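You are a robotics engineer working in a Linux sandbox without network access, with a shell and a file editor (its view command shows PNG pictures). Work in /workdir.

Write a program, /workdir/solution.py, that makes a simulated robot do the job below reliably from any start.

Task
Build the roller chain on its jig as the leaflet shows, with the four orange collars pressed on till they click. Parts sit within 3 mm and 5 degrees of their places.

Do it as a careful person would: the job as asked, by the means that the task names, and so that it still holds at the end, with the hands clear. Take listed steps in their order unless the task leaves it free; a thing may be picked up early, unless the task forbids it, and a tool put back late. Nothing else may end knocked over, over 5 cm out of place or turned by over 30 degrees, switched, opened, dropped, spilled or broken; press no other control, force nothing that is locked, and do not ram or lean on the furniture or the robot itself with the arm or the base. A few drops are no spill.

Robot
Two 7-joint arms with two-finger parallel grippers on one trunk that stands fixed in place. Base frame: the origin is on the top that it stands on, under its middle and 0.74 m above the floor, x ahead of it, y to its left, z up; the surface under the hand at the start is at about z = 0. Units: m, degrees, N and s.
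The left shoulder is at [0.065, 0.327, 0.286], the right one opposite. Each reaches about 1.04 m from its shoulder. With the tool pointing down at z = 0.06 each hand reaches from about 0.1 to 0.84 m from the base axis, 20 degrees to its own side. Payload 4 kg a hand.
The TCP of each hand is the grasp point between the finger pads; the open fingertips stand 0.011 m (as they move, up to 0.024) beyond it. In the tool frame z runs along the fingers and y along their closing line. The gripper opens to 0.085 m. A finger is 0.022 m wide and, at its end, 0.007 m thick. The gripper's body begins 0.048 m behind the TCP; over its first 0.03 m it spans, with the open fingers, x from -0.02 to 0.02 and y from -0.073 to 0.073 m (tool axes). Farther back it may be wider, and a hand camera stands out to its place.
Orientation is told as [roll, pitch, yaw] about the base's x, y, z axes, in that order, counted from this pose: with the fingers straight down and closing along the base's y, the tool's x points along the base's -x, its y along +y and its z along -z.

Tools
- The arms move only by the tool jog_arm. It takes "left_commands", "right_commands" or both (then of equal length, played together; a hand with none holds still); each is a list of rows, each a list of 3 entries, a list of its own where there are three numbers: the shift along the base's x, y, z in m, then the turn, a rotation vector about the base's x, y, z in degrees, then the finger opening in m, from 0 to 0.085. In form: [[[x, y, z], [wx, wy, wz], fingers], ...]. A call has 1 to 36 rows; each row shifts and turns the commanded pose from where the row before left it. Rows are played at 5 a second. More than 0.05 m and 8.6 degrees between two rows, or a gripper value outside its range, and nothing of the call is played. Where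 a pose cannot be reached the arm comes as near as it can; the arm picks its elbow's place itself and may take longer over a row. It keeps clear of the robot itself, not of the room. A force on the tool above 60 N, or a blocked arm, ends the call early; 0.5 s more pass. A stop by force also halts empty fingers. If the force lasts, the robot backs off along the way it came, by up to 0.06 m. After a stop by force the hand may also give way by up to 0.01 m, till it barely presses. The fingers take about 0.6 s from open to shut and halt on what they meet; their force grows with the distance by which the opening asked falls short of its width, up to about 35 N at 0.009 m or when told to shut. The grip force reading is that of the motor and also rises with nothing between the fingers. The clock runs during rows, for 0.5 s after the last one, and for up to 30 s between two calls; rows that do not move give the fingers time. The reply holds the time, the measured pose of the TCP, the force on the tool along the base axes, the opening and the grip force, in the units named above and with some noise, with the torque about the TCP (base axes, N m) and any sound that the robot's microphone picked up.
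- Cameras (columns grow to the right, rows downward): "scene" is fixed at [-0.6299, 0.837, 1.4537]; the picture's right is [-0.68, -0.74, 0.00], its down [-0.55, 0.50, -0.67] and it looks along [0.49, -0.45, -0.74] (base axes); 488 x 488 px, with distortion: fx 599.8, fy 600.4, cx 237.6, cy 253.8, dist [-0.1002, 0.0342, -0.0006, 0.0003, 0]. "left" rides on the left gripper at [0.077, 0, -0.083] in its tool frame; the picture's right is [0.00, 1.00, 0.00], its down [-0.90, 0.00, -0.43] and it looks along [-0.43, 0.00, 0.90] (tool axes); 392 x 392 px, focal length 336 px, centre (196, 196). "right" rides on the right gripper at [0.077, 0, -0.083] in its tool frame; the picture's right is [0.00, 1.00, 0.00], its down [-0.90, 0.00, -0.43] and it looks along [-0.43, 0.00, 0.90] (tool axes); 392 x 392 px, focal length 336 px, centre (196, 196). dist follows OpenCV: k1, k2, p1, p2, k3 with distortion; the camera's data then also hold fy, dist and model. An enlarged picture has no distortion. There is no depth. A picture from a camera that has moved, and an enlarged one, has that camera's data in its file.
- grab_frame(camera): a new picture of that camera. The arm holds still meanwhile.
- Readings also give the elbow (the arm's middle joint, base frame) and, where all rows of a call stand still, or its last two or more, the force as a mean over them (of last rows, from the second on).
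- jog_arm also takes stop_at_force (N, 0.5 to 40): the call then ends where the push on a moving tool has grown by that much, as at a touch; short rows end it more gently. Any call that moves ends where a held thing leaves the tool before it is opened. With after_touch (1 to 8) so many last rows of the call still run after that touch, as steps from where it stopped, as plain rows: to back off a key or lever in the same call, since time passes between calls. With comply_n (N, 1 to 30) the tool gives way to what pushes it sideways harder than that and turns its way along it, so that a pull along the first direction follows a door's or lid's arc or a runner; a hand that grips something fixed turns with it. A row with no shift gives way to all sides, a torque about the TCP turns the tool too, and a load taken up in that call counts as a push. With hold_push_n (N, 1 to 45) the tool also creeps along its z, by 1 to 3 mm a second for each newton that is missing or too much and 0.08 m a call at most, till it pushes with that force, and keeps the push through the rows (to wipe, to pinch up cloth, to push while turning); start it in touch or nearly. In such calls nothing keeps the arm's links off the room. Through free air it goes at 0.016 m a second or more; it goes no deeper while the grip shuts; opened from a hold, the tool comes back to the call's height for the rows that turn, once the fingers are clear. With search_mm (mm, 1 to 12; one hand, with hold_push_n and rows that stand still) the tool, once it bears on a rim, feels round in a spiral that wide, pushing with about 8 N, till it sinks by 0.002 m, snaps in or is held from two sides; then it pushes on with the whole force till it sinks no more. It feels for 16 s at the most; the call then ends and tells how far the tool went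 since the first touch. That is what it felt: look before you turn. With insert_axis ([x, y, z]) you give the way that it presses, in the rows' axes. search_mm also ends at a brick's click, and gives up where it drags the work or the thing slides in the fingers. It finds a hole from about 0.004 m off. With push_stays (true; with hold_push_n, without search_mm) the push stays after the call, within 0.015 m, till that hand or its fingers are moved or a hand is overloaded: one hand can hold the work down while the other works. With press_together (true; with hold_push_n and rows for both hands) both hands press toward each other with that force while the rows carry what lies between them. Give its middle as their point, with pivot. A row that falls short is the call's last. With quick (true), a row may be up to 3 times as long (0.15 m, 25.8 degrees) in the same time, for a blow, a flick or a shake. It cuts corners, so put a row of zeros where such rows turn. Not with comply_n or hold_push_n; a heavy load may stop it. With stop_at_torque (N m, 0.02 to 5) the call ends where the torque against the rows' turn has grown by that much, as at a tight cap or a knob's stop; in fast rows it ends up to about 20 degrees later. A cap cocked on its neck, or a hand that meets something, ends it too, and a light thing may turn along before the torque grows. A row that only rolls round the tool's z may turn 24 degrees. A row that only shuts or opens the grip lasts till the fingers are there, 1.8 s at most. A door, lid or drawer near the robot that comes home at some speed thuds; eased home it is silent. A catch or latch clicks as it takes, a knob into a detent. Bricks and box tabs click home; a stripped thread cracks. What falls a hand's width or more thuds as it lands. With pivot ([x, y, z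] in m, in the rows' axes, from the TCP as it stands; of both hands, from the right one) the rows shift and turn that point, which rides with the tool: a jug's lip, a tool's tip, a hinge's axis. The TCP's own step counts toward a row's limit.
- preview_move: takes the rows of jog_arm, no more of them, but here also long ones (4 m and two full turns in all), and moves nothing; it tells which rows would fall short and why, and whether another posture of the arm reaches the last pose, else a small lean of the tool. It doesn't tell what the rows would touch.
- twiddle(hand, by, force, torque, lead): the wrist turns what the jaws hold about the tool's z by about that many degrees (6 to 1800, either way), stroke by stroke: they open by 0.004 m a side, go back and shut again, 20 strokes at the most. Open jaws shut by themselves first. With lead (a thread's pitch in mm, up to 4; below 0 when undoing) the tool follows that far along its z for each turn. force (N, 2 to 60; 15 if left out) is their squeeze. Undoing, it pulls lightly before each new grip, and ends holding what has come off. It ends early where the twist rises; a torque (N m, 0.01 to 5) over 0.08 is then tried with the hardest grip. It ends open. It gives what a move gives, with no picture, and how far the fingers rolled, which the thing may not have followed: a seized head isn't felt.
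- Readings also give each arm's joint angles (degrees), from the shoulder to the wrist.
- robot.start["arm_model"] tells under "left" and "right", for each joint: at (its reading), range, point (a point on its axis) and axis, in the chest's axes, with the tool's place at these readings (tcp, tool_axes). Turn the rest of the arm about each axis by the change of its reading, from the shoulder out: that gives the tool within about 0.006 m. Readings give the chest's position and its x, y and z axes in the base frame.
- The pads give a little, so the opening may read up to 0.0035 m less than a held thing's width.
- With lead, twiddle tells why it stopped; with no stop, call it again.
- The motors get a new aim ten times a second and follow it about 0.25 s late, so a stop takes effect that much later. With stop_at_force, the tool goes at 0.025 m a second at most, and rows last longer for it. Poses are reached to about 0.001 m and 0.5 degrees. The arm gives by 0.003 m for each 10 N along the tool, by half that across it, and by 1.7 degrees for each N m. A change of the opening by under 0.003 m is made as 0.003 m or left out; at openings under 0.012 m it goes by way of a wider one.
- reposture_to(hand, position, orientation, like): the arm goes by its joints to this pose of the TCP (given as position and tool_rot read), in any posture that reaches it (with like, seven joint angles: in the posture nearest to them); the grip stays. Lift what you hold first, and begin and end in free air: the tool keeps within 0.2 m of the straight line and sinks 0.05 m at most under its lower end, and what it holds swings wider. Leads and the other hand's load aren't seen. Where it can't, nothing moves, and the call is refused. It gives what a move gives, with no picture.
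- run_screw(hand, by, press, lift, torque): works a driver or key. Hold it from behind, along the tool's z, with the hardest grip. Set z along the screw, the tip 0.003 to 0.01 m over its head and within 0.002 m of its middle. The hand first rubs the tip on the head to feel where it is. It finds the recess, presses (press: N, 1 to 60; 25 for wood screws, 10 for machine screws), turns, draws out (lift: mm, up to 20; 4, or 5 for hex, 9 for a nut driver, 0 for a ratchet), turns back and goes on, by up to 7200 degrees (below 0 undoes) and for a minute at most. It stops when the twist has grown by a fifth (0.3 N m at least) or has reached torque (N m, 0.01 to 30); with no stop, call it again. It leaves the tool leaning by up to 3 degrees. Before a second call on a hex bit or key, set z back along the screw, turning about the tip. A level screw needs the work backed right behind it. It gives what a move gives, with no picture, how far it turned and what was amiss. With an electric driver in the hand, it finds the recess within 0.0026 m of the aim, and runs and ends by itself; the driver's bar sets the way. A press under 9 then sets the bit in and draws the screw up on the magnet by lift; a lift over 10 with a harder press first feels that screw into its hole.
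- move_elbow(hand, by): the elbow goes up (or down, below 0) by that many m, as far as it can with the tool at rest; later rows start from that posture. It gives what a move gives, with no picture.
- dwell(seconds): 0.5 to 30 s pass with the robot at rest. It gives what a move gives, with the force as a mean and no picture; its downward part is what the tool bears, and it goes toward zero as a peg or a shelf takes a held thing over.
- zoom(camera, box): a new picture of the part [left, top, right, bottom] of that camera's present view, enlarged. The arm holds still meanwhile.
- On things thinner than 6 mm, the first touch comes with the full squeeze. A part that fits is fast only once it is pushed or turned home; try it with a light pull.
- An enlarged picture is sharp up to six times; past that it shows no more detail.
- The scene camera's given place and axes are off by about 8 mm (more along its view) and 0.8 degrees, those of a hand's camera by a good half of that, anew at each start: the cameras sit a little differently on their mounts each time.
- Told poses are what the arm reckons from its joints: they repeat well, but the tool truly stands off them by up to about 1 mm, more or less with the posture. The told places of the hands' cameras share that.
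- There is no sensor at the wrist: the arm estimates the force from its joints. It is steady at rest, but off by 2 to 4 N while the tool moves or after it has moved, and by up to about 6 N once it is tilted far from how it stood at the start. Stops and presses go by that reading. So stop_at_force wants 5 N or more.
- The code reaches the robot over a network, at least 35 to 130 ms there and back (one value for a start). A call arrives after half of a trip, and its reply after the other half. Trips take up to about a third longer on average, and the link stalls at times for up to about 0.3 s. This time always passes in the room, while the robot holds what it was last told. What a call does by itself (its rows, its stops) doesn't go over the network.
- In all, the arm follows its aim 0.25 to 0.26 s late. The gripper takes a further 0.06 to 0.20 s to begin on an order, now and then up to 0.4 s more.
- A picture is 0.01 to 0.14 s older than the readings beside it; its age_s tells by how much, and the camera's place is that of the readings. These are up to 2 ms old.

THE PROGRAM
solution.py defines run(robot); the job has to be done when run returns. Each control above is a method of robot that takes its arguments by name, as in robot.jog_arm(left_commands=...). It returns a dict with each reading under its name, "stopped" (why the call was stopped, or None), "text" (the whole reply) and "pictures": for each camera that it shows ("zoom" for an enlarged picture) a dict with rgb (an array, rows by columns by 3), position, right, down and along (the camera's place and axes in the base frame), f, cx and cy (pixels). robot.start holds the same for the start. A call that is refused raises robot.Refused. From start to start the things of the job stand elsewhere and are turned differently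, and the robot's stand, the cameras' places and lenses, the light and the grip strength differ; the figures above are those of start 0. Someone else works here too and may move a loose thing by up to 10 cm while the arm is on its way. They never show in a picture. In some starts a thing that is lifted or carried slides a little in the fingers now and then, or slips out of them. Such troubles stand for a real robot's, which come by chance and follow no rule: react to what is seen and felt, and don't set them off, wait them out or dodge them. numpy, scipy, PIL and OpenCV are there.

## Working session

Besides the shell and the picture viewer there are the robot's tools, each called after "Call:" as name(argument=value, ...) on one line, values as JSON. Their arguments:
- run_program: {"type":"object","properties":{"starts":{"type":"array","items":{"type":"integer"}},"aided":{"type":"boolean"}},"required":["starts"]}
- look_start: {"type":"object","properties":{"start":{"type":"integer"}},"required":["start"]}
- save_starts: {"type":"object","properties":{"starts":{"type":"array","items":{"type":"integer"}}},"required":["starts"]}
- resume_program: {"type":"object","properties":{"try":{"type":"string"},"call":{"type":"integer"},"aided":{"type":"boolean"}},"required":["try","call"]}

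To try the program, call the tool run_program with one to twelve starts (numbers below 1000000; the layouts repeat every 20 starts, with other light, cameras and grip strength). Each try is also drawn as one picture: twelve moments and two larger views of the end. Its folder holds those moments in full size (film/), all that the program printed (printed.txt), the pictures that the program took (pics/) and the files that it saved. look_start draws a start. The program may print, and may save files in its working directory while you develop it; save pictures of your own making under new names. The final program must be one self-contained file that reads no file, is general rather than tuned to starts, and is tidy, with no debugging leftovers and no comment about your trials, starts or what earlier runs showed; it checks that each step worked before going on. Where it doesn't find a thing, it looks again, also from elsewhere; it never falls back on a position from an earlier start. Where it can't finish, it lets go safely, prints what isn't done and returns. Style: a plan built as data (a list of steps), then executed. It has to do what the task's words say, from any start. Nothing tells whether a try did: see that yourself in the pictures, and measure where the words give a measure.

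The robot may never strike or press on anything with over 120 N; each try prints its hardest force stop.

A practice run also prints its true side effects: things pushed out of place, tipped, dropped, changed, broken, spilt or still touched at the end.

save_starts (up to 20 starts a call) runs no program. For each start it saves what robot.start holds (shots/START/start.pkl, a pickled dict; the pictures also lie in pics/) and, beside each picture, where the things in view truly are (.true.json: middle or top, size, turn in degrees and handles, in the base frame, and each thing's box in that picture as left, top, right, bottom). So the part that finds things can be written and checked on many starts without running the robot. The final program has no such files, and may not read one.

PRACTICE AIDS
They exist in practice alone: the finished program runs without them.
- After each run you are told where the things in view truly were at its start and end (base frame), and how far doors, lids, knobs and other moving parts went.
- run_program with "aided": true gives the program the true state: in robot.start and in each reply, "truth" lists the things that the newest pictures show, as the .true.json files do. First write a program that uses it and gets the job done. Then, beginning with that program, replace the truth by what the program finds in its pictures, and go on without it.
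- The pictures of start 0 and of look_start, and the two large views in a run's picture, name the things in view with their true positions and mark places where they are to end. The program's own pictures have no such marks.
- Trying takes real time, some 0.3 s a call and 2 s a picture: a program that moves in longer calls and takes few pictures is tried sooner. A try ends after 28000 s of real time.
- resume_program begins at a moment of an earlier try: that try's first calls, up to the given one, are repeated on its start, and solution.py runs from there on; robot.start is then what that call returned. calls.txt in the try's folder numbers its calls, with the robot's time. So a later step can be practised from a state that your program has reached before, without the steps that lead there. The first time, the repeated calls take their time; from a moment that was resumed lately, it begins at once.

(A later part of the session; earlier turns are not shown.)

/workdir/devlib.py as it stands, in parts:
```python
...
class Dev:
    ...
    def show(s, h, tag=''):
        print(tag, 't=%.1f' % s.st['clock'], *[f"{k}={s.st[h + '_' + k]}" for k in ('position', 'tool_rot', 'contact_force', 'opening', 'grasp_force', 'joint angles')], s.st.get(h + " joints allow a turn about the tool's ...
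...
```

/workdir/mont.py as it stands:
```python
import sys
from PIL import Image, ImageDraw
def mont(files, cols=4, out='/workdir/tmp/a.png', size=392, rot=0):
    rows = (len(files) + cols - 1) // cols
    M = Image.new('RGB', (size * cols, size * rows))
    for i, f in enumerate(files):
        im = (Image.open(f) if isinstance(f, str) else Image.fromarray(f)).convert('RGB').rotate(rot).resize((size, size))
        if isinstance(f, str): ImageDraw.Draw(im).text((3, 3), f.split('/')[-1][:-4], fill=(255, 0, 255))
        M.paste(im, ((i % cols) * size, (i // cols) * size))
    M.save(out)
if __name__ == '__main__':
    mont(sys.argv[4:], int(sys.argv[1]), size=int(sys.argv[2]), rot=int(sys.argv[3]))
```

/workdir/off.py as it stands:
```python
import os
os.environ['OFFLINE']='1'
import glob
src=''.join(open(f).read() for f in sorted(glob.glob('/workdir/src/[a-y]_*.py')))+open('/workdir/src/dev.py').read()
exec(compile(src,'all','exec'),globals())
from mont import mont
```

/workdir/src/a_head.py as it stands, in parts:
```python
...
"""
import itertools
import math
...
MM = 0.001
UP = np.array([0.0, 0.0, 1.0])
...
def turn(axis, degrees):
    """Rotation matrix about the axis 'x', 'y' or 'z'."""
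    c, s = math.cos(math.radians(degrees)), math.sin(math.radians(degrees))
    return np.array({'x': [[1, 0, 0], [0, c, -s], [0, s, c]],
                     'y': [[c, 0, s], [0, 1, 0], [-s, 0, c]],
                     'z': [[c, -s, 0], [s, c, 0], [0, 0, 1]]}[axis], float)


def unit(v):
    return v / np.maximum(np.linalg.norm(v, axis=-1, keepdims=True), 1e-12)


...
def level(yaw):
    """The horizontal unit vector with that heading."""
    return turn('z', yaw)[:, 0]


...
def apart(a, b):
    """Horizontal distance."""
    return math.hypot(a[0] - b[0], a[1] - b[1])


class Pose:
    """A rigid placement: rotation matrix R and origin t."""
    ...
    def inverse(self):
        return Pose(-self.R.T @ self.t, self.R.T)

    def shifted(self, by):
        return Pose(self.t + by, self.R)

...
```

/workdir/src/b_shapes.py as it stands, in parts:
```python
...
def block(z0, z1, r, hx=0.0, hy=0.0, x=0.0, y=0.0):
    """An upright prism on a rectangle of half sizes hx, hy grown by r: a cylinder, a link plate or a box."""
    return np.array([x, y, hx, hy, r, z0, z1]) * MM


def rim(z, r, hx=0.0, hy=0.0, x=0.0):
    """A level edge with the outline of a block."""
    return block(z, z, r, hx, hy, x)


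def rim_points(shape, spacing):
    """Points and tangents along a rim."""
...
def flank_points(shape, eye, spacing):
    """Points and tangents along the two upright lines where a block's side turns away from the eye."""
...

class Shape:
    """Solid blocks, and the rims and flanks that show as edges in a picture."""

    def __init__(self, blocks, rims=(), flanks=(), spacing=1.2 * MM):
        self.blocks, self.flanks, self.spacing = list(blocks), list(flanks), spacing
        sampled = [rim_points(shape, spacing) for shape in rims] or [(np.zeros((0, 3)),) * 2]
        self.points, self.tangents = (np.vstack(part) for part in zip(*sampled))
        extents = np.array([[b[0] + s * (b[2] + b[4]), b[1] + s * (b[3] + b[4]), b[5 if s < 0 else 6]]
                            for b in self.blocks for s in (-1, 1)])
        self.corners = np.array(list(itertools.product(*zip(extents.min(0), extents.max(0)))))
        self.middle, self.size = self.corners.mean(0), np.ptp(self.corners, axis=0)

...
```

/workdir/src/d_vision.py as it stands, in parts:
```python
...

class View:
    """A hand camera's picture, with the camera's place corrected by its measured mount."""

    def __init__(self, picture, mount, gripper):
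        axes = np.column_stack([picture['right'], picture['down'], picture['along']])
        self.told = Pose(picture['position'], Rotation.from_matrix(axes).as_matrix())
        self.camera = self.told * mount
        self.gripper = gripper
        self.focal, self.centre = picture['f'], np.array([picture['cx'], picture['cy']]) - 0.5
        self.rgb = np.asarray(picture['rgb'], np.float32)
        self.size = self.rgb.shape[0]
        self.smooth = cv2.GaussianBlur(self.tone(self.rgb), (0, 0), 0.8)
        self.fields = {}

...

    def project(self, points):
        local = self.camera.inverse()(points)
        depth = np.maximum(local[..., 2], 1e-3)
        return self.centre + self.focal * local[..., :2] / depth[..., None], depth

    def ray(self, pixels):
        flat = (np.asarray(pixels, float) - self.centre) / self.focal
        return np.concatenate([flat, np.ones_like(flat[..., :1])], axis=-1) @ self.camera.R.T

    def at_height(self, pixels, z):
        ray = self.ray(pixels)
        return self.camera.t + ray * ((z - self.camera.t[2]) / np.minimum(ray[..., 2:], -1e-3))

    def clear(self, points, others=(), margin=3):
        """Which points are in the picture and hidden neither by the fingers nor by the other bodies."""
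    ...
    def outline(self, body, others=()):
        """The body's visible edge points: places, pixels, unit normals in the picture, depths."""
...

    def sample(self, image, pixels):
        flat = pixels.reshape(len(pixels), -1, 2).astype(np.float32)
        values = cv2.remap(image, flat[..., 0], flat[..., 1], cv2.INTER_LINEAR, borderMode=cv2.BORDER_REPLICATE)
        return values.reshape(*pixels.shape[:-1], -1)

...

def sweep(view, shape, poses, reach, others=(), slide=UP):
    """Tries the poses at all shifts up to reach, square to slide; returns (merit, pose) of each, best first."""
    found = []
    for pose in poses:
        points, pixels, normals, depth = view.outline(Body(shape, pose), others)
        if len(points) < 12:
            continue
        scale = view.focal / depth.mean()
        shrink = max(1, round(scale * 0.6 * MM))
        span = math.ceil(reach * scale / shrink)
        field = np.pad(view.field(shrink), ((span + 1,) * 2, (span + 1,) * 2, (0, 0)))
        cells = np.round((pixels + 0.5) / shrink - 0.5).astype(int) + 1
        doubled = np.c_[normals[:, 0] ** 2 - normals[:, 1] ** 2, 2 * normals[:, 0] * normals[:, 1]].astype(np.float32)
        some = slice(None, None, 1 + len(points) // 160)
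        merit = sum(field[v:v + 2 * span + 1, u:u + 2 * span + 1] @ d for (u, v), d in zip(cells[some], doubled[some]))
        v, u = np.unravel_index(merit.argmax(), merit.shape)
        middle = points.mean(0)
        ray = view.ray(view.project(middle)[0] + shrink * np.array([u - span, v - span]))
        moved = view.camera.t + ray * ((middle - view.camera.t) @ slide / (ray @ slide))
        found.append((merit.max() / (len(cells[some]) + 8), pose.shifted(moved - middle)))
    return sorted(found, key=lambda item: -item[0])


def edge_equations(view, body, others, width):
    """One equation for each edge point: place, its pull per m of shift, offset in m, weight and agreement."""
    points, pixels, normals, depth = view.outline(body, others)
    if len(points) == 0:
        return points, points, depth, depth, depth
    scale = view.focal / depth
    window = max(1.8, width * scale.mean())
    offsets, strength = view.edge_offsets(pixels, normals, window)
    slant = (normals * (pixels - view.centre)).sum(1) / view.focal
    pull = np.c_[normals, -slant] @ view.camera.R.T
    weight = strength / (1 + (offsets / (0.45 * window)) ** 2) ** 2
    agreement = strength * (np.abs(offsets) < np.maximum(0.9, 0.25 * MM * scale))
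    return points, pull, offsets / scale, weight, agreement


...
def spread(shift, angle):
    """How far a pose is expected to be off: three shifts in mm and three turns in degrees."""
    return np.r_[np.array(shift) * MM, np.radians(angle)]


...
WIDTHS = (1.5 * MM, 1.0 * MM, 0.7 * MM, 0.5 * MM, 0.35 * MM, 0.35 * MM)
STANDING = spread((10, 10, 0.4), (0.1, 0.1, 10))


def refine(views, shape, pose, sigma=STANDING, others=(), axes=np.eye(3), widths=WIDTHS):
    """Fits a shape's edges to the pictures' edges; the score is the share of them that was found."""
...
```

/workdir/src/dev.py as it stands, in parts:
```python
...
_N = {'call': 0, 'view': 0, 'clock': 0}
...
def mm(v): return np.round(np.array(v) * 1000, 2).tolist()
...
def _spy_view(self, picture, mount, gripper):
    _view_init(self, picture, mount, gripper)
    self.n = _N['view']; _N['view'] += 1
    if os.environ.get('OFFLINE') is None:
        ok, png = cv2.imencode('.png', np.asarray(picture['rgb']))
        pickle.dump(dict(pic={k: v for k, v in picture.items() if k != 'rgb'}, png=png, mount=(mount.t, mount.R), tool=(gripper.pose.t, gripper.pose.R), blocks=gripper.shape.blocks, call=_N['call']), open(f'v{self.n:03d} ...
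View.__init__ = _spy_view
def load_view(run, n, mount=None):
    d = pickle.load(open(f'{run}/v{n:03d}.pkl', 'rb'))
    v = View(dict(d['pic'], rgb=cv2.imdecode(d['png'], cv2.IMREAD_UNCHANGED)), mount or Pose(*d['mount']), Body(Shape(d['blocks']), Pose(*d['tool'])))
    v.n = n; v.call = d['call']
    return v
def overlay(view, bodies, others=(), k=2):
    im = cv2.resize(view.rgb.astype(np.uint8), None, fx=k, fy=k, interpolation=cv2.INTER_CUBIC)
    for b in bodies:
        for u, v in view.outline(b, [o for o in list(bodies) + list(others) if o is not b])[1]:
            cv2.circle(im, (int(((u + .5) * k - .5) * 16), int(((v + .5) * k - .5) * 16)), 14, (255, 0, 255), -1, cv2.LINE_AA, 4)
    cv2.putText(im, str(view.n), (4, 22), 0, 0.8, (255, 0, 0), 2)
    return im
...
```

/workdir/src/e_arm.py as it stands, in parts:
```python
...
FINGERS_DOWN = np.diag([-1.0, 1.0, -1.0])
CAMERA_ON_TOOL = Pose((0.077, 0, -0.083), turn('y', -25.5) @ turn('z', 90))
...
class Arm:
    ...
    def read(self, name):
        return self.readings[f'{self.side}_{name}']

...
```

View /workdir/tmp/a.png

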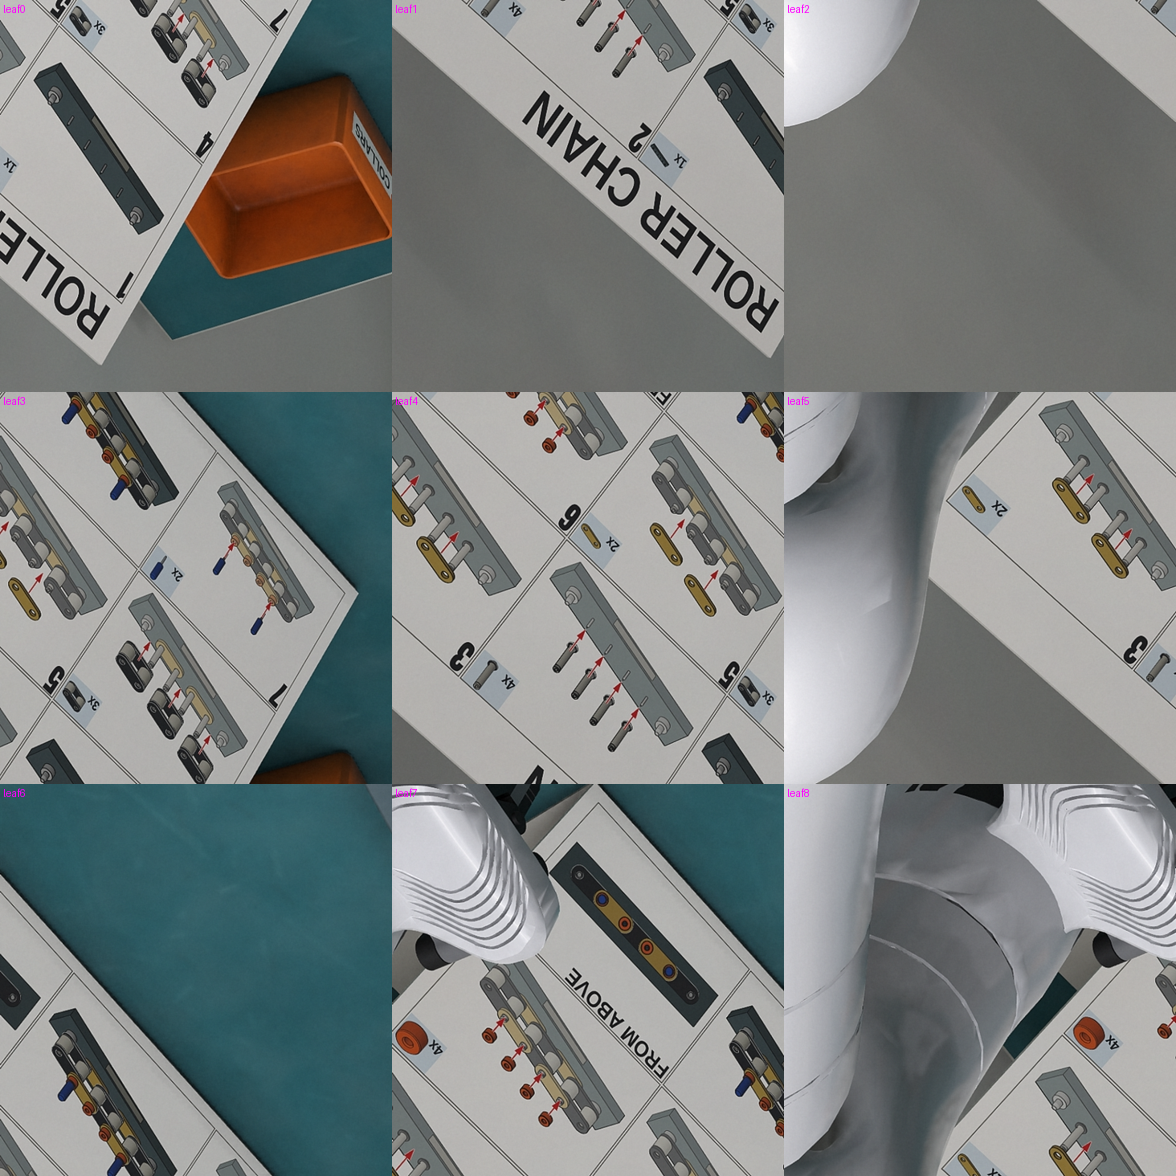

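```bash
cd /workdir && python3 - <<'E'
s=open('src/b_shapes.py').read()
i=s.index('class Shape:')
s=s[:i]+'''def outside(flat, shape):
    """Signed level distance of points from a block's outline."""
    x, y, hx, hy, r = shape[:5]
    beyond = np.abs(flat - (x, y)) - (hx, hy)
    return np.linalg.norm(beyond.clip(0), axis=-1) + beyond.max(-1).clip(None, 0) - r


class Shape:
    """Solid blocks, and the rims and flanks that show as edges in a picture."""

    def __init__(self, blocks, rims=(), flanks=(), spacing=1.2 * MM):
        self.blocks, self.flanks, self.spacing = list(blocks), list(flanks), spacing
        sampled = [rim_points(shape, spacing) for shape in rims] or [(np.zeros((0, 3)),) * 2]
        self.points, self.tangents = (np.vstack(part) for part in zip(*sampled))
        extents = np.array([[b[0] + s * (b[2] + b[4]), b[1] + s * (b[3] + b[4]), b[5 if s < 0 else 6]]
                            for b in self.blocks for s in (-1, 1)])
        self.corners = np.array(list(itertools.product(*zip(extents.min(0), extents.max(0)))))
        self.middle, self.size = self.corners.mean(0), np.ptp(self.corners, axis=0)

    def edges(self, eye):
        parts = [(self.points, self.tangents)] + [flank_points(b, eye, self.spacing) for b in self.flanks]
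        return tuple(np.vstack(part) for part in zip(*parts))

    def hides(self, points, eye, grow):
        """Which points lie behind the blocks, grown by so much, as seen from the eye."""
        hidden = np.zeros(len(points), bool)
        rays = eye - points
        rays[np.abs(rays) < 1e-9] = 1e-9
        for shape in self.blocks:
            x, y, hx, hy, r, z0, z1 = shape
            low = np.array([x - hx - r, y - hy - r, z0]) - grow
            high = np.array([x + hx + r, y + hy + r, z1]) + grow
            a, b = (low - points) / rays, (high - points) / rays
            enter, leave = np.minimum(a, b).max(1).clip(0), np.maximum(a, b).min(1).clip(None, 1)
            k = np.flatnonzero((enter < leave) & ~hidden)
            if len(k):
                steps = enter[k, None] + (leave - enter)[k, None] * np.linspace(0.02, 0.98, 9)
                hidden[k] = outside(points[k, None, :2] + steps[..., None] * rays[k, None, :2], shape).min(1) < grow
        return hidden

    def distance(self, points):
        """Least distance of the points from the blocks; below zero if one lies inside."""
        return min(np.maximum(outside(points[:, :2], b), np.maximum(b[5] - points[:, 2], points[:, 2] - b[6])).min()
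                   for b in self.blocks)

    @functools.cached_property
    def skin(self):
        """Points on the sides of the blocks, closer together on the thin ones."""
        points = []
        for shape in self.blocks:
            spacing = np.clip(min(shape[2:4]) + shape[4], 4 * MM, 12 * MM)
            ring = rim_points(shape, spacing / 2)[0]
            for z in np.linspace(shape[5], shape[6], 2 + int((shape[6] - shape[5]) / spacing)):
                points.append(np.c_[ring[:, :2], np.full(len(ring), z)])
        return np.vstack(points)


Body = namedtuple('Body', 'shape pose')


def clearance(body, others):
    """Least distance between a body and the others."""
    points = body.pose(body.shape.skin)
    return min((other.shape.distance(other.pose.inverse()(points)) for other in others), default=math.inf)


def height_range(body):
    heights = body.pose(body.shape.skin)[:, 2]
    return heights.min(), heights.max()


def fingertip(opening):
    """How far the fingertips stand beyond the TCP."""
    return 0.024 - 0.057 + math.sqrt(0.057 ** 2 - (opening / 2 - 0.006) ** 2)


@functools.lru_cache(maxsize=None)
def hand_shape(opening_mm, whole):
    """The fingers in the tool frame; if whole, with the gripper's body, the camera and the wrist."""
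    half, tip = opening_mm / 2, fingertip(opening_mm * MM) / MM
    blocks = [part for s in (1, -1) for part in (
        block(tip - 40, tip, 0.5, 10.5, 3.4, y=s * (half + 3.9)),
        block(tip - 46, tip - 6, 0.5, 8.5, 3, y=s * (half + 10.5)),
        block(-80, tip - 40, 2, 15, 16, y=s * (half + 18)))]
    if whole:
        blocks += [block(-100, -46, 4, 15, min(73, half + 52)), block(-350, -97, 46),
                   block(-125, -80, 3, 11, 17, x=-42), block(-120, -82, 3, 27, 19, x=68),
                   block(-220, -128, 10, 12, 36, x=58)]
    return Shape(blocks)


def fingers(tool, opening):
    return Body(hand_shape(round(opening / MM), False), tool)


def hand(tool, opening):
    return Body(hand_shape(round(opening / MM), True), tool)
'''
open('src/b_shapes.py','w').write(s)
s=open('src/a_head.py').read().replace('import itertools','import functools\nimport itertools')
open('src/a_head.py','w').write(s)
E
cat > src/c_parts.py <<'E'


# ---------------------------------------------------------------- the things of the job

def is_dark(r, g, b):
    return (np.maximum(np.maximum(r, g), b) < 105) & (g < 1.25 * r + 12) & (r < 1.3 * b + 12)


def is_orange(r, g, b):
    return (r > 1.35 * g) & (r > 2.2 * b) & (r > 70)


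def is_blue(r, g, b):
    return (b > 1.3 * g) & (b > 1.5 * r) & (b > 50)


def is_brass(r, g, b):
    return (g > 0.78 * r) & (r > 0.85 * g) & (((g > 1.35 * b) & (g > 70)) | (g > 205))


def is_steel(r, g, b):
    return (r > 0.68 * np.maximum(g, b)) & (b > 0.75 * r) & (g > 50)


def is_paper(r, g, b):
    return (r > 0.78 * np.maximum(g, b)) & (b > 0.72 * r) & (g > 125)


def is_table(r, g, b):
    return (r < 0.72 * g) & (g > 35)


def ring(radius, z, count=8):
    return [(radius * level(360 * k / count) + z * UP) * MM for k in range(count)]


def row(z):
    return [np.array([x, y, z]) * MM for x in (-12, 0, 12) for y in (-7, 7)]


class Kind:
    """A kind of part, with its origin in the middle of its foot and its own x along its length.

    colour: the test that the picture passes at the spots. rests: heights of the foot where it is laid out.
    width: across the grip. grip_height: of the grasp point. grip_depth: of the fingertips beyond that point.
    """

    def __init__(self, name, shape, colour, spots, rests, width=0, grip_height=0, grip_depth=0):
        self.name, self.shape, self.colour, self.spots = name, shape, colour, np.array(spots)
        self.rests = [z * MM for z in rests]
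        self.width, self.grip_height, self.grip_depth = width * MM, grip_height * MM, grip_depth * MM
        self.round = abs(shape.size[0] - shape.size[1]) < MM
        self.height = shape.size[2]
        self.opening = self.width + (22 if self.round else 16) * MM


PIN = Kind('pin', Shape(
    [block(0, 4.4, 9.4), block(4.4, 47.1, 5.9), block(47.1, 48, 5.1)],
    [rim(4.5, 9.5), rim(4.5, 6), rim(47.15, 6), rim(48, 5.17), rim(47.4, 2.45)],
    [block(6, 43, 6)]), is_dark, ring(7.8, 4.5), (10, 0), 12, 34, 14)
PLATE = Kind('outer plate', Shape(
    [block(0, 4, 13.5, 25)],
    [rim(4, 13.7, 25), rim(4, 6.5, x=25), rim(4, 6.5, x=-25)], spacing=1.6 * MM),
    is_brass, row(4), (20, 10, 0), 28, 2, 5)
LINK = Kind('inner link', Shape(
    [block(0, 4.3, 13.8, 25), block(27.3, 30.9, 13.8, 25), block(4, 28, 13, x=25), block(4, 28, 13, x=-25)],
    [rim(30.9, 13.9, 25), rim(30.85, 6.6, x=25), rim(30.85, 6.6, x=-25), rim(0.5, 13.85, 25)], spacing=1.6 * MM),
    is_dark, row(30), (0, 10), 28, 15, 13)
COLLAR = Kind('collar', Shape(
    [block(0, 8.3, 9.9), block(8.3, 9, 9.3)],
    [rim(9, 9.42), rim(8.34, 10), rim(0.3, 10), rim(9, 4.37)],
    [block(0.5, 8.3, 10)]), is_orange, ring(7, 8), (10, 0), 20, 4.5, 3.3)
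PEG = Kind('peg', Shape(
    [block(0, 23, 2.2), block(23, 50.9, 7.4), block(50.9, 53, 5.9)],
    [rim(53, 6), rim(50.9, 7.5), rim(22.9, 7.5)],
    [block(24, 50, 7.5), block(2, 22, 2.2)]), is_blue, ring(3, 46), (13,), 15, 40, 12)
POST = Kind('post', Shape(
    [block(0, 8.8, 11.9), block(8.8, 15.5, 5.6), block(15.5, 21, 3.7)],
    [rim(8.85, 12.05), rim(21, 3.74), rim(8.85, 5.7)],
    [block(9, 15.5, 5.68), block(0.5, 8.5, 12)]), is_steel, ring(9, 8.8), (18,))
SPIKE = Kind('spike', Shape(
    [block(0, 13, 2.2), block(13, 17.2, 0.7)],
    [rim(17.2, 0.77), rim(0.2, 2.3)], [block(0.5, 13, 2.27)], spacing=0.5 * MM), is_steel, ring(1, 8), (18,))
PARTS = (PIN, PLATE, LINK, COLLAR, PEG)

JIG_TOP = 18 * MM
JIG_BAR = Shape([block(0, 18, 0, 160, 32)], [rim(17.3, 0, 160, 32)], spacing=3 * MM)
FIXTURES = {'post A': (POST, -125), 'spike 1': (SPIKE, -75), 'spike 2': (SPIKE, -25),
            'spike 3': (SPIKE, 25), 'spike 4': (SPIKE, 75), 'post B': (POST, 125)}

Part = namedtuple('Part', 'kind pose')
Part.shape = property(lambda part: part.kind.shape)
Part.middle = property(lambda part: part.pose(part.kind.shape.middle))
E
python3 - <<'E'
s=open('/workdir/src/d_vision.py').read()
a=s.index('class View:'); b=s.index('    def project(')
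c=s.index('    def sample(')
geo=s[b:c]
rest=s[c:s.index('def sweep(')]
tail=s[s.index('def edge_equations('):]
head=s[:a]+'''FOCAL, PIXELS = 336.1, 392


class Sight:
    """What a hand camera at some place can see past its own fingers."""

    def __init__(self, camera, fingers, focal=FOCAL, centre=(PIXELS / 2, PIXELS / 2)):
        self.camera, self.fingers, self.focal, self.centre = camera, fingers, focal, np.array(centre) - 0.5

'''+geo.replace('self.size','PIXELS').replace('self.gripper','self.fingers')+'''
class View(Sight):
    """A hand camera's picture, with the camera's place corrected by its measured mount."""

    def __init__(self, picture, mount, fingers):
        axes = np.column_stack([picture['right'], picture['down'], picture['along']])
        self.told = Pose(picture['position'], Rotation.from_matrix(axes).as_matrix())
        super().__init__(self.told * mount, fingers, picture['f'], (picture['cx'], picture['cy']))
        rgb = np.asarray(picture['rgb'], np.float32)
        self.rgb = cv2.GaussianBlur(rgb, (0, 0), 0.8)
        self.smooth = cv2.GaussianBlur(20 * np.sqrt(rgb + 12), (0, 0), 0.8)
        self.fields = {}

    def colours(self, points):
        """Red, green and blue where the points show."""
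        return self.sample(self.rgb, self.project(points)[0]).T

'''+rest.replace('self.size','PIXELS')
sweep='''def sweep(view, shape, poses, reach, others=(), slide=UP, least=0.1):
    """Tries the poses at all shifts up to reach, square to slide; returns the peaks (merit, pose), best first."""
    found = []
    for pose in poses:
        points, pixels, normals, depth = view.outline(Body(shape, pose), others)
        if len(points) < 12:
            continue
        scale = view.focal / depth.mean()
        shrink = max(1, round(scale * shape.spacing / 2))
        span = math.ceil(reach * scale / shrink)
        cells = np.round((pixels + 0.5) / shrink - 0.5).astype(int)
        low, high = cells.min(0), cells.max(0) + 1
        template = np.zeros((*(high - low)[::-1], 2), np.float32)
        doubled = np.c_[normals[:, 0] ** 2 - normals[:, 1] ** 2, 2 * normals[:, 0] * normals[:, 1]]
        np.add.at(template, tuple((cells - low).T[::-1]), doubled / (len(points) + 8))
        field = np.pad(view.field(shrink), ((span, span + 2), (span, span + 2), (0, 0)))
        merit = cv2.matchTemplate(field[low[1]:high[1] + 2 * span, low[0]:high[0] + 2 * span], template, cv2.TM_CCORR)
        window = np.ones((2 * round(8 * MM * scale / shrink) + 1,) * 2, np.uint8)
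        v, u = np.nonzero((merit > least) & (merit >= cv2.dilate(merit, window)))
        middle = points.mean(0)
        rays = view.ray(view.project(middle)[0] + shrink * np.c_[u - span, v - span])
        moved = view.camera.t + rays * ((middle - view.camera.t) @ slide / (rays @ slide))[:, None]
        found += [(value, pose.shifted(place - middle)) for value, place in zip(merit[v, u], moved)]
    return sorted(found, key=lambda item: -item[0])


'''
open('/workdir/src/d_vision.py','w').write(head+sweep+tail+'''

def has_colour(view, part, others=()):
    """Whether most of the part's spots that are in sight show its colour."""
    spots = part.pose(part.kind.spots)
    spots = spots[view.clear(spots, others)]
    return len(spots) > 1 and part.kind.colour(*view.colours(spots)).mean() >= 0.5


def standing_poses(kind, place):
    """The ways in which a part may stand at a place."""
    yaws = [0] if kind.round else range(0, 180, 6)
    return [Pose((place[0], place[1], z), turn('z', yaw)) for z in kind.rests for yaw in yaws]


def scan(view, kind, others=(), poses=standing_poses, least=0.55):
    """All parts of a kind that a picture shows, as fits, best first."""
    tile = PIXELS // 4
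    wanted = kind.colour(*view.rgb.transpose(2, 0, 1))
    peaks = []
    for u, v in itertools.product(range(0, PIXELS, tile), repeat=2):
        rows, columns = np.nonzero(wanted[v:v + tile, u:u + tile])
        pixels = np.c_[columns + u, rows + v][::1 + len(rows) // 200]
        places = view.at_height(pixels, kind.rests[0] + kind.spots[0, 2])
        places = places[view.clear(places, others)]
        if len(places) >= 8:
            low, high = places.min(0), places.max(0)
            peaks += sweep(view, kind.shape, poses(kind, (low + high) / 2), (high - low).max() / 2 + 0.012, least=0.3)
    fits, tried = [], []
    for _, pose in sorted(peaks, key=lambda item: -item[0]):
        part = Part(kind, pose)
        if sum(apart(part.middle, place) < 0.016 for place in tried) < 3 and has_colour(view, part, others):
            tried.append(part.middle)
            fit = refine([view], kind.shape, pose, SPOTTED, others)
            if fit.score > least and fit.count > 0.3 * len(kind.shape.points):
                fits.append(fit)
                tried += [part.middle] * 2
    return sorted(fits, key=lambda fit: -fit.score)
''')
s=open('/workdir/src/d_vision.py').read()
s=s.replace("STANDING = spread((10, 10, 0.4), (0.1, 0.1, 10))","STANDING = spread((10, 10, 0.4), (0.1, 0.1, 10))\nSPOTTED = spread((10, 10, 2), (0.1, 0.1, 10))")
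open('/workdir/src/d_vision.py','w').write(s)
s=open('/workdir/src/dev.py').read()
s=s.replace("blocks=gripper.shape.blocks,","blocks=gripper.shape.blocks,").replace("im = cv2.resize(view.rgb.astype","im = cv2.resize(view.raw.astype").replace("    self.n = _N['view']","    self.raw = np.asarray(picture['rgb']); self.n = _N['view']")
open('/workdir/src/dev.py','w').write(s)
E
cat > t5.py <<'E'
exec(open('off.py').read())
def lv(f):
    p=pickle.load(open(f,'rb')); tool=Pose(p['tcp'],Rotation.from_euler('xyz',p['rpy'],degrees=True).as_matrix()@FINGERS_DOWN)
    v=View(p,Pose(),fingers(tool,p['opening'])); v.truth=p['truth']; return v
import json
L=json.load(open('layouts.json'))
NAME={PIN:'chain pin',PLATE:'outer plate',LINK:'inner link',COLLAR:'snap collar',PEG:'carrier peg'}
def truths(s,kind):
    l=L[str(s)]
    if kind is POST: j=l['chain jig'][0]; return [(j[0],j[1]+d) for d in(-.125,.125)]
    if kind in (COLLAR,PIN):
        pins=np.array(l['chain pin'])[:,:2]; pegs=np.array(l['carrier peg'])[:,:2]; a=unit(pegs[0]-pegs[1]); d=np.array([a[1],-a[0]]); d*=np.sign(d@(pins.mean(0)-pegs.mean(0)))
        return [pegs.mean(0)+d*(0.06 if kind is PIN else 0.115)+a*o for o in (-.078,-.026,.026,.078)]
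    return [p[:2] for p in l[NAME[kind]]]
if __name__=='__main__':
  T={}
  for s in map(int,sys.argv[1:]):
    out=[]
    for n in ('board','leaf','parts'):
        v=lv(f'runs/00{5 if s<10 else 6}_start{s}/{n}.pkl')
        for kind in PARTS+(POST,):
            t=time.time(); fits=scan(v,kind,least=0.3); T[kind.name]=T.get(kind.name,0)+time.time()-t
            tr=truths(s,kind); r=[]
            for p in tr:
                P=Pose((p[0],p[1],kind.rests[0]))
                if v.clear(P(kind.shape.corners),margin=8).all():
                    f=[f for f in fits if apart(f.pose.t,p)<0.018]; r.append('%d'%(100*f[0].score) if f else 'MISS')
            fp=['%d@%.2f,%.2f'%(100*f.score,*f.pose.t[:2]) for f in fits if min(apart(f.pose.t,p) for p in tr)>0.018 and f.score>0.45]
            if r or fp: out.append(f"{kind.name[-5:]}:{' '.join(r)}"+(f" FP[{' '.join(fp[:4])}]" if fp else ''))
    print(s,' | '.join(out))
  print(T)
E
python3 t5.py 0 1 2 3 4 5
```

```text
0 pin:MISS MISS MISS MISS FP[50@0.45,0.73] | ollar:80 82 78 85 FP[66@0.43,0.35] | peg:71 71 | plate: FP[68@0.72,-0.10 63@0.70,-0.09 59@0.73,-0.08 52@0.60,-0.07] |  link:65 FP[53@0.57,-0.05 49@0.72,0.30 45@0.75,0.31] | post: FP[48@0.63,-0.04 47@0.67,0.25 45@0.63,-0.07] | plate:95 95 95 FP[54@0.76,0.01 52@0.59,-0.07 52@0.60,-0.06 51@0.65,0.05] |  link:67 78 78 FP[50@0.55,-0.05 49@0.56,-0.01 48@0.56,-0.03 46@0.70,0.10] | post:84 FP[63@0.74,-0.01 61@0.15,-0.24 55@0.70,0.07 55@0.15,-0.13]
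1 pin: FP[46@0.26,0.62] | peg:71 73 | post: FP[60@0.65,0.51 57@0.49,0.50 55@0.51,0.54 50@0.64,0.50] | plate: FP[64@0.27,0.07 51@0.28,0.08] |  link:73 76 FP[56@0.54,0.27 53@0.54,0.29 51@0.56,0.23] | ollar: FP[46@0.75,0.21] | post: FP[61@0.52,0.35 54@0.63,0.50 53@0.53,0.46 50@0.48,0.07] | pin: FP[62@0.38,0.03] | plate:95 95 95 95 FP[50@0.25,0.04 47@0.23,-0.07 46@0.25,0.06] |  link:81 82 86 FP[49@0.46,0.04] | post:86 FP[57@0.22,0.03 49@0.21,-0.03]
2 pin:88 84 91 79 | plate: FP[46@0.30,0.60] | ollar:78 FP[48@0.59,0.66] | peg:66 79 | post: FP[60@0.54,0.41 53@0.69,0.42 50@0.44,0.83] | plate: FP[52@0.84,-0.05 51@0.85,0.10 50@0.79,0.05 47@0.85,-0.06] | ollar: FP[51@0.64,0.02] | post: FP[61@0.35,-0.01 60@0.57,0.39 50@0.79,0.11 50@0.52,0.34] | pin: FP[50@0.37,-0.13] | plate:67 95 77 FP[51@0.12,-0.09 49@0.13,-0.10] |  link:70 72 78 | ollar: FP[54@0.71,0.16] | post:85 FP[48@0.18,-0.04 48@0.15,-0.11 46@0.23,-0.13]
3 pin:MISS MISS 78 88 | plate: FP[58@0.60,0.19 51@0.74,0.20 49@0.74,0.14 47@0.72,0.16] | ollar:MISS FP[45@0.57,0.44] | peg:75 75 | post: FP[65@0.72,0.18 59@0.74,0.19 49@0.74,0.23] | pin: FP[52@0.84,0.07 49@0.61,0.17] | plate: FP[47@0.78,0.22] |  link: FP[54@0.58,-0.04 53@0.58,-0.01 51@0.34,-0.20] | ollar: FP[55@0.81,-0.11] | post: FP[47@0.66,0.02] | pin: FP[52@0.54,-0.25] | plate:95 95 95 95 FP[47@0.62,-0.02] |  link:75 79 79 FP[52@0.61,-0.04 50@0.58,-0.05 46@0.50,-0.23] | post:86 FP[54@0.19,-0.20 53@0.51,-0.25 52@0.22,-0.31 48@0.16,-0.35]
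4 pin:MISS MISS MISS MISS FP[47@0.44,0.63] | plate: FP[45@0.28,0.37] |  link: FP[48@0.78,0.12] | ollar:81 86 85 90 FP[45@0.59,0.53] | peg:74 73 | post: FP[46@0.78,0.16] | plate: FP[63@0.56,-0.09] |  link: FP[54@0.58,0.21 54@0.55,-0.06 48@0.68,0.03 46@0.55,-0.11] | ollar: FP[63@0.75,-0.20] | post: FP[67@0.55,0.02 62@0.59,0.12 57@0.58,0.24 51@0.43,-0.22] | pin: FP[48@0.59,-0.47 47@0.72,-0.53 46@0.69,-0.52 45@0.60,-0.48] | plate:95 95 95 95 FP[56@0.56,-0.09 52@0.56,-0.06 47@0.20,-0.24 47@0.20,-0.26] |  link:76 78 80 FP[57@0.66,-0.51 56@0.71,-0.54 55@0.69,-0.53 54@0.72,-0.54] | post:87 FP[53@0.74,-0.05 49@0.75,0.00 45@0.74,-0.02]
5 pin:MISS 88 | peg:76 68 | post: FP[50@0.42,0.48] | pin: FP[55@0.76,0.01 54@0.73,0.02 53@0.78,-0.00 51@0.80,-0.01] | plate: FP[49@0.63,0.51 48@0.66,0.41 45@0.63,0.40] |  link:75 | post: FP[59@0.62,0.40 55@0.44,0.46 53@0.77,0.41 45@0.49,0.37] | pin: FP[56@0.55,0.03 54@0.75,-0.25 53@0.74,-0.24 51@0.68,-0.21] | plate:94 80 94 80 FP[46@0.45,0.28 45@0.52,0.36] |  link:83 74 75 | post:83 FP[52@0.68,0.29 51@0.49,0.07 47@0.42,0.28 47@0.19,0.08]
{'pin': 2.0717945098876953, 'outer plate': 38.48952507972717, 'inner link': 43.747698068618774, 'collar': 0.6022484302520752, 'peg': 0.18247413635253906, 'post': 1.8826854228973389}
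```

```bash
cd /workdir && python3 - <<'E'
exec(open('off.py').read())
for run,N in (('runs/010_start11',48),('runs/012_start11',5)):
    A=[]
    for n in range(N):
        v=load_view(run,n); c=v.fingers.pose.inverse()*v.told; A.append(np.r_[c.t*1000,Rotation.from_matrix(CAMERA_ON_TOOL.R.T@c.R).as_rotvec(degrees=True)])
    A=np.array(A); print(A[:27].mean(0),A[:27].std(0)); 
    if N>27: print(A[27:].mean(0),A[27:].std(0))
for s in range(20):
    st=pickle.load(open(f'shots/{s}/start.pkl','rb')); o=[]
    for side in ('left','right'):
        p=st['pictures'][side]; T=Pose(st[side+'_position'],Rotation.from_euler('xyz',st[side+'_tool_rot'],degrees=True).as_matrix()@FINGERS_DOWN)
        o+=[mm(T.inverse()(np.array(p['position']))),round(p['f'],1),st[side+'_position'],st[side+'_tool_rot'][2],st[side+'_joint angles'][2]]
    print(s,*o)
E
```

```text
[ 76.947   -0.0517 -83.2297   0.0276  -0.039    0.0397] [0.3321 0.2901 0.1592 0.0426 0.0407 0.0344]
[ 76.9558   0.3644 -82.7402   0.0165  -0.0138   0.0383] [0.7305 0.5543 0.1839 0.0362 0.0406 0.0447]
[ 77.6343  -0.0568 -83.6313   0.0152  -0.1028  -0.016 ] [0.0444 0.0001 0.035  0.0023 0.0015 0.0011]
0 [76.35, 0.33, -83.33] 336.1 [0.4175, 0.3482, 0.3494] 0.1 71.7 [77.6, -0.5, -82.8] 336.1 [0.3722, -0.0573, 0.3342] 0.0 -11.4
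1 [77.05, -0.39, -83.24] 336.1 [0.0628, 0.677, 0.3316] -0.1 9.9 [77.2, 1.15, -83.1] 336.1 [0.3761, 0.0055, 0.3309] 0.0 0.9
2 [76.8, 0.21, -83.1] 336.1 [0.2103, 0.7815, 0.2982] -0.1 44.4 [76.5, -1.24, -82.4] 336.1 [0.369, 0.0737, 0.3505] 0.0 5.5
3 [76.4, 0.43, -83.3] 336.1 [0.426, 0.1739, 0.3486] 0.1 -30.6 [77.5, -1.5, -82.8] 336.1 [0.495, -0.2244, 0.2556] 0.0 -55.5
4 [77.4, -0.5, -83.2] 336.1 [0.4252, 0.175, 0.3442] 0.0 -31.2 [77.1, 0.93, -82.9] 336.1 [0.4069, -0.2142, 0.3497] 0.1 -73.9
5 [76.95, -0.56, -82.94] 336.1 [0.0733, 0.8052, 0.2781] -0.3 13.6 [77.8, 0.97, -82.6] 336.1 [0.3688, 0.0735, 0.3513] 0.2 5.5
6 [77.5, 0.16, -83.0] 336.1 [0.0626, 0.6766, 0.3266] -0.1 5.4 [76.4, 0.44, -82.8] 336.1 [0.3765, 0.0055, 0.313] 0.0 -0.1
7 [77.1, 0.2, -83.4] 336.1 [0.4308, 0.1604, 0.3108] 0.0 -40.8 [75.7, -0.77, -82.8] 336.1 [0.4974, -0.2186, 0.2683] 0.1 -55.7
8 [76.34, 0.16, -82.97] 336.1 [0.0678, 0.8052, 0.2598] 0.0 21.4 [77.55, -1.14, -82.74] 336.1 [0.3772, 0.0026, 0.2709] -0.1 -0.1
9 [72.77, 0.63, -73.83] 336.1 [0.435, 0.1499, 0.2437] 0.1 -40.3 [75.8, 0.0, -82.9] 336.1 [0.4059, -0.2163, 0.2733] 0.0 -69.4
10 [76.3, 0.3, -82.9] 336.1 [0.4435, 0.4465, 0.2996] 0.0 62.2 [77.3, -1.1, -82.8] 336.1 [0.3767, 0.0056, 0.2665] 0.0 -3.2
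11 [76.6, 0.57, -83.2] 336.1 [0.4312, 0.1598, 0.309] 0.2 -35.0 [76.76, -1.2, -82.93] 336.1 [0.4239, -0.1781, 0.3037] 0.0 -45.9
12 [77.26, -0.2, -82.93] 336.1 [0.4151, 0.1995, 0.2805] 0.0 -32.7 [76.8, 0.74, -82.7] 336.1 [0.425, -0.1756, 0.3213] 0.0 -45.6
13 [77.2, 0.03, -83.0] 336.1 [0.4272, 0.1698, 0.3335] 0.1 -27.9 [76.15, 0.53, -82.93] 336.1 [0.4394, -0.136, 0.2667] 0.1 -37.1
14 [76.7, -0.22, -83.0] 336.1 [0.4408, 0.1303, 0.3019] 0.1 -28.9 [77.86, 0.24, -82.64] 336.1 [0.4156, -0.1974, 0.3322] 0.0 -50.3
15 [77.0, 0.38, -83.0] 336.1 [0.5029, 0.2074, 0.2407] 0.1 -51.5 [75.94, 0.09, -82.67] 336.1 [0.3648, -0.0908, 0.3376] 0.1 -19.7
16 [77.0, 0.4, -83.2] 336.1 [0.3602, 0.5059, 0.336] 0.0 25.4 [75.8, -0.9, -82.8] 336.1 [0.3689, 0.0727, 0.3427] 0.0 0.1
17 [77.26, -0.16, -83.33] 336.1 [0.4316, 0.1604, 0.2629] 0.1 -43.8 [76.9, 1.1, -82.8] 336.1 [0.4326, -0.1564, 0.3324] 0.0 -44.0
18 [77.0, -0.1, -83.1] 336.1 [0.1704, 0.6622, 0.3493] 0.0 34.0 [76.7, 0.93, -83.0] 336.1 [0.375, 0.0284, 0.2688] 0.1 0.0
19 [77.1, -0.1, -83.4] 336.1 [0.2086, 0.7816, 0.2892] 0.0 21.0 [76.7, 0.9, -82.9] 336.1 [0.3757, 0.0167, 0.3392] 0.0 4.5
```

```bash
cd /workdir && python3 - <<'E'
exec(open('off.py').read())
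last=None
for n in range(48):
    v=load_view('runs/010_start11',n); T=v.fingers.pose
    if last is not None and np.allclose(T.t,last): 
        continue
    last=T.t; d=v.told.t-(T*CAMERA_ON_TOOL).t
    print(n,np.round(T.t*1000),Rotation.from_matrix(T.R@FINGERS_DOWN).as_euler('xyz',degrees=True).round(0)[1:],'world',mm(d),'tool',mm(T.R.T@d))
E
cat start0/pics/000_left.json | head -c 900
```

```text
0 [364. 363. 124.] [ -0. -60.] world [0.2, 0.03, 0.07] tool [-0.08, 0.19, -0.07]
2 [308. 361. 100.] [ -0. -60.] world [0.3, 0.03, 0.27] tool [-0.13, 0.27, -0.27]
3 [422. 372. 126.] [  0. -60.] world [0.09, 0.16, 0.23] tool [0.09, 0.15, -0.23]
4 [363. 363. 124.] [ -20. -150.] world [0.18, 0.2, 0.17] tool [0.19, -0.09, -0.24]
6 [307. 361. 101.] [ -20. -150.] world [0.22, 0.56, 0.25] tool [0.35, -0.37, -0.4]
7 [423. 373. 124.] [ -20. -150.] world [0.29, 0.9, 0.19] tool [0.59, -0.64, -0.42]
8 [362. 363. 125.] [15. 90.] world [0.37, 0.34, -0.12] tool [-0.36, -0.37, 0.02]
10 [308. 361. 100.] [15. 90.] world [0.28, 0.37, 0.02] tool [-0.35, -0.28, -0.12]
11 [423. 373. 124.] [15. 90.] world [0.17, 0.17, 0.09] tool [-0.14, -0.17, -0.13]
12 [280. 119. 100.] [  0. -90.] world [0.4, 0.4, 0.3] tool [0.4, 0.41, -0.3]
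15 [281. 120. 100.] [  0. 180.] world [-0.35, 0.03, 0.37] tool [-0.35, -0.03, -0.37]
18 [280. 119. 100.] [-0. 90.] world [0.28, 0.43, 0.1] tool [-0.43, -0.28, -0.1]
21 [280. 120. 250.] [-0. 90.] world [0.21, 0.44, 0.23] tool [-0.44, -0.21, -0.23]
22 [280. 120. 249.] [   0. -120.] world [-0.07, -0.07, 0.63] tool [-0.09, -0.03, -0.63]
23 [210. 120. 120.] [   0. -180.] world [0.39, 0.49, 0.13] tool [0.39, -0.49, -0.13]
24 [281. 120.  80.] [-25. 180.] world [0.24, -0.16, 0.32] tool [0.08, 0.16, -0.39]
27 [281. -80. 100.] [  0. -90.] world [-0.41, -1.16, -0.3] tool [-1.17, -0.41, 0.29]
30 [280. -80. 100.] [   0. -180.] world [-0.02, -1.03, -0.14] tool [-0.02, 1.03, 0.14]
33 [281. -80. 100.] [-0. 90.] world [0.19, -0.91, -0.53] tool [0.91, -0.19, 0.53]
36 [280. -81. 250.] [ 0. 90.] world [-0.03, -0.6, -0.3] tool [0.6, 0.03, 0.3]
37 [280. -80. 250.] [   0. -120.] world [-0.07, -0.96, 0.0] tool [-0.87, 0.41, 0.0]
38 [210. -80. 120.] [ -0. 180.] world [0.01, -0.99, -0.03] tool [0.01, 0.99, 0.03]
39 [280. -80.  81.] [-25. 180.] world [0.09, -0.86, -0.25] tool [0.18, 0.86, 0.19]
42 [ 379. -384.  105.] [ -0. -90.] world [0.34, -0.94, -0.47] tool [-0.94, 0.34, 0.47]
43 [ 288. -251.  112.] [ -0. -90.] world [-0.02, -1.04, 0.03] tool [-1.04, -0.02, -0.03]
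44 [ 380. -383.  105.] [-25. 180.] world [-0.06, -1.07, -0.18] tool [0.02, 1.07, 0.19]
45 [ 288. -251.  112.] [-25. 180.] world [-0.14, -1.03, 0.0] tool [-0.12, 1.03, 0.06]
46 [ 379. -383.  104.] [20. 90.] world [0.19, -1.08, -0.06] tool [1.0, -0.19, 0.43]
47 [ 288. -251.  112.] [20. 90.] world [0.07, -0.81, -0.21] tool [0.69, -0.07, 0.47]
{"position": [0.341, 0.3484, 0.4326], "right": [-0.0029, 1.0, -0.0003], "down": [0.9021, 0.0028, 0.4316], "along": [0.4316, 0.001, -0.9021], "f": 336.1, "cx": 196.0, "cy": 196.0, "age_s": 0.025}
```

```bash
cd /workdir && cat runs/011_start11/log.txt | cut -c1-330; python3 - <<'E'
exec(open('off.py').read())
for n in (0,1,12,13,14,27,28,29,30,31,32):
    v=load_view('runs/010_start11',n); print(n,mm(v.told.t))
E
```

```text
[   5    7.4] dwell 0.4 -0.2 -0.2 | 0.4 -0.2 -0.2 | 0.4 -0.1 -0.2 | 0.4 -0.2 -0.2
[  11   12.2] zero 0.4 -0.2 -0.2 | 0.4 -0.2 -0.2 | 0.4 -0.2 -0.2 | 0.4 -0.2 -0.2 | 0.4 -0.1 -0.2 | 0.4 -0.2 -0.2 [-0.2, -0.1, -89.9]
[  21   20.0] x+0.3 0.1 -0.2 -0.2 | -0.2 -0.2 -0.2 | 0.3 -0.6 -0.2 | -0.1 -0.6 -0.3 | 0.0 0.3 -0.3 | 0.8 -0.1 -0.4 | 0.4 -0.1 -0.5 | 0.2 -0.1 -0.5 | -0.1 -0.1 -0.5 | 0.3 -0.5 -0.3 [-0.2, -0.1, -89.9]
[  24   23.2] dwell 0.2 -0.5 -0.4 | 0.2 -0.4 -0.4 | 0.2 -0.5 -0.4
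[  34   30.9] y+1 -0.1 -0.4 -0.4 | 0.2 -0.2 -0.4 | -0.2 -0.1 -0.6 | 0.4 -0.3 0.4 | 0.1 0.3 0.3 | 0.3 0.3 0.2 | 0.4 -0.8 0.2 | 0.0 -0.5 0.1 | 0.5 -0.5 0.1 | 0.2 -0.0 -0.1 [-0.2, -0.1, -89.9]
[  44   40.7] big -0.9 0.1 -0.4 | 0.5 -0.5 -0.4 | -0.5 -0.5 -0.4 | -0.4 -0.7 -0.1 | -0.7 0.3 -0.5 | -0.3 -1.1 -0.1 | -0.1 0.2 0.2 | 0.2 -0.5 -0.2 | -0.1 0.6 -0.2 | 0.0 -0.1 -0.1 [0.0, 0.3, -89.9]
[  47   43.8] dwell -0.1 -0.2 -0.4 | -0.1 -0.2 -0.3 | -0.1 -0.2 -0.3
[  55   58.0] big+rest -0.1 -0.1 -0.2 | 0.0 0.1 -0.3 | 0.2 -0.1 -0.1 | 0.1 -0.0 -0.3 | -0.2 -0.0 0.0 | 0.2 -0.5 -0.3 | 0.1 -0.2 -0.2 | 0.0 -0.3 -0.1 [-0.1, 0.2, -89.9]
[  63   70.6] z-1.5x5 0.4 -0.2 0.1 | 0.4 -0.2 0.1 | 0.0 -0.2 0.1 | 0.1 0.3 0.4 | 0.3 -0.2 -0.2 | 0.4 -0.2 -0.2 | 0.0 0.2 -0.3 | -0.1 -0.0 0.1 [-0.1, 0.2, -89.9]
0 [325.7, 429.9, 207.3]
1 [325.6, 429.9, 207.3]
12 [280.1, 196.7, 183.8]
13 [280.2, 196.7, 183.8]
14 [280.2, 196.7, 183.8]
27 [280.0, -4.8, 183.0]
28 [280.1, -4.8, 183.0]
29 [280.0, -4.8, 183.0]
30 [356.1, -81.3, 183.3]
31 [356.1, -81.3, 183.3]
32 [356.1, -81.3, 183.3]
```

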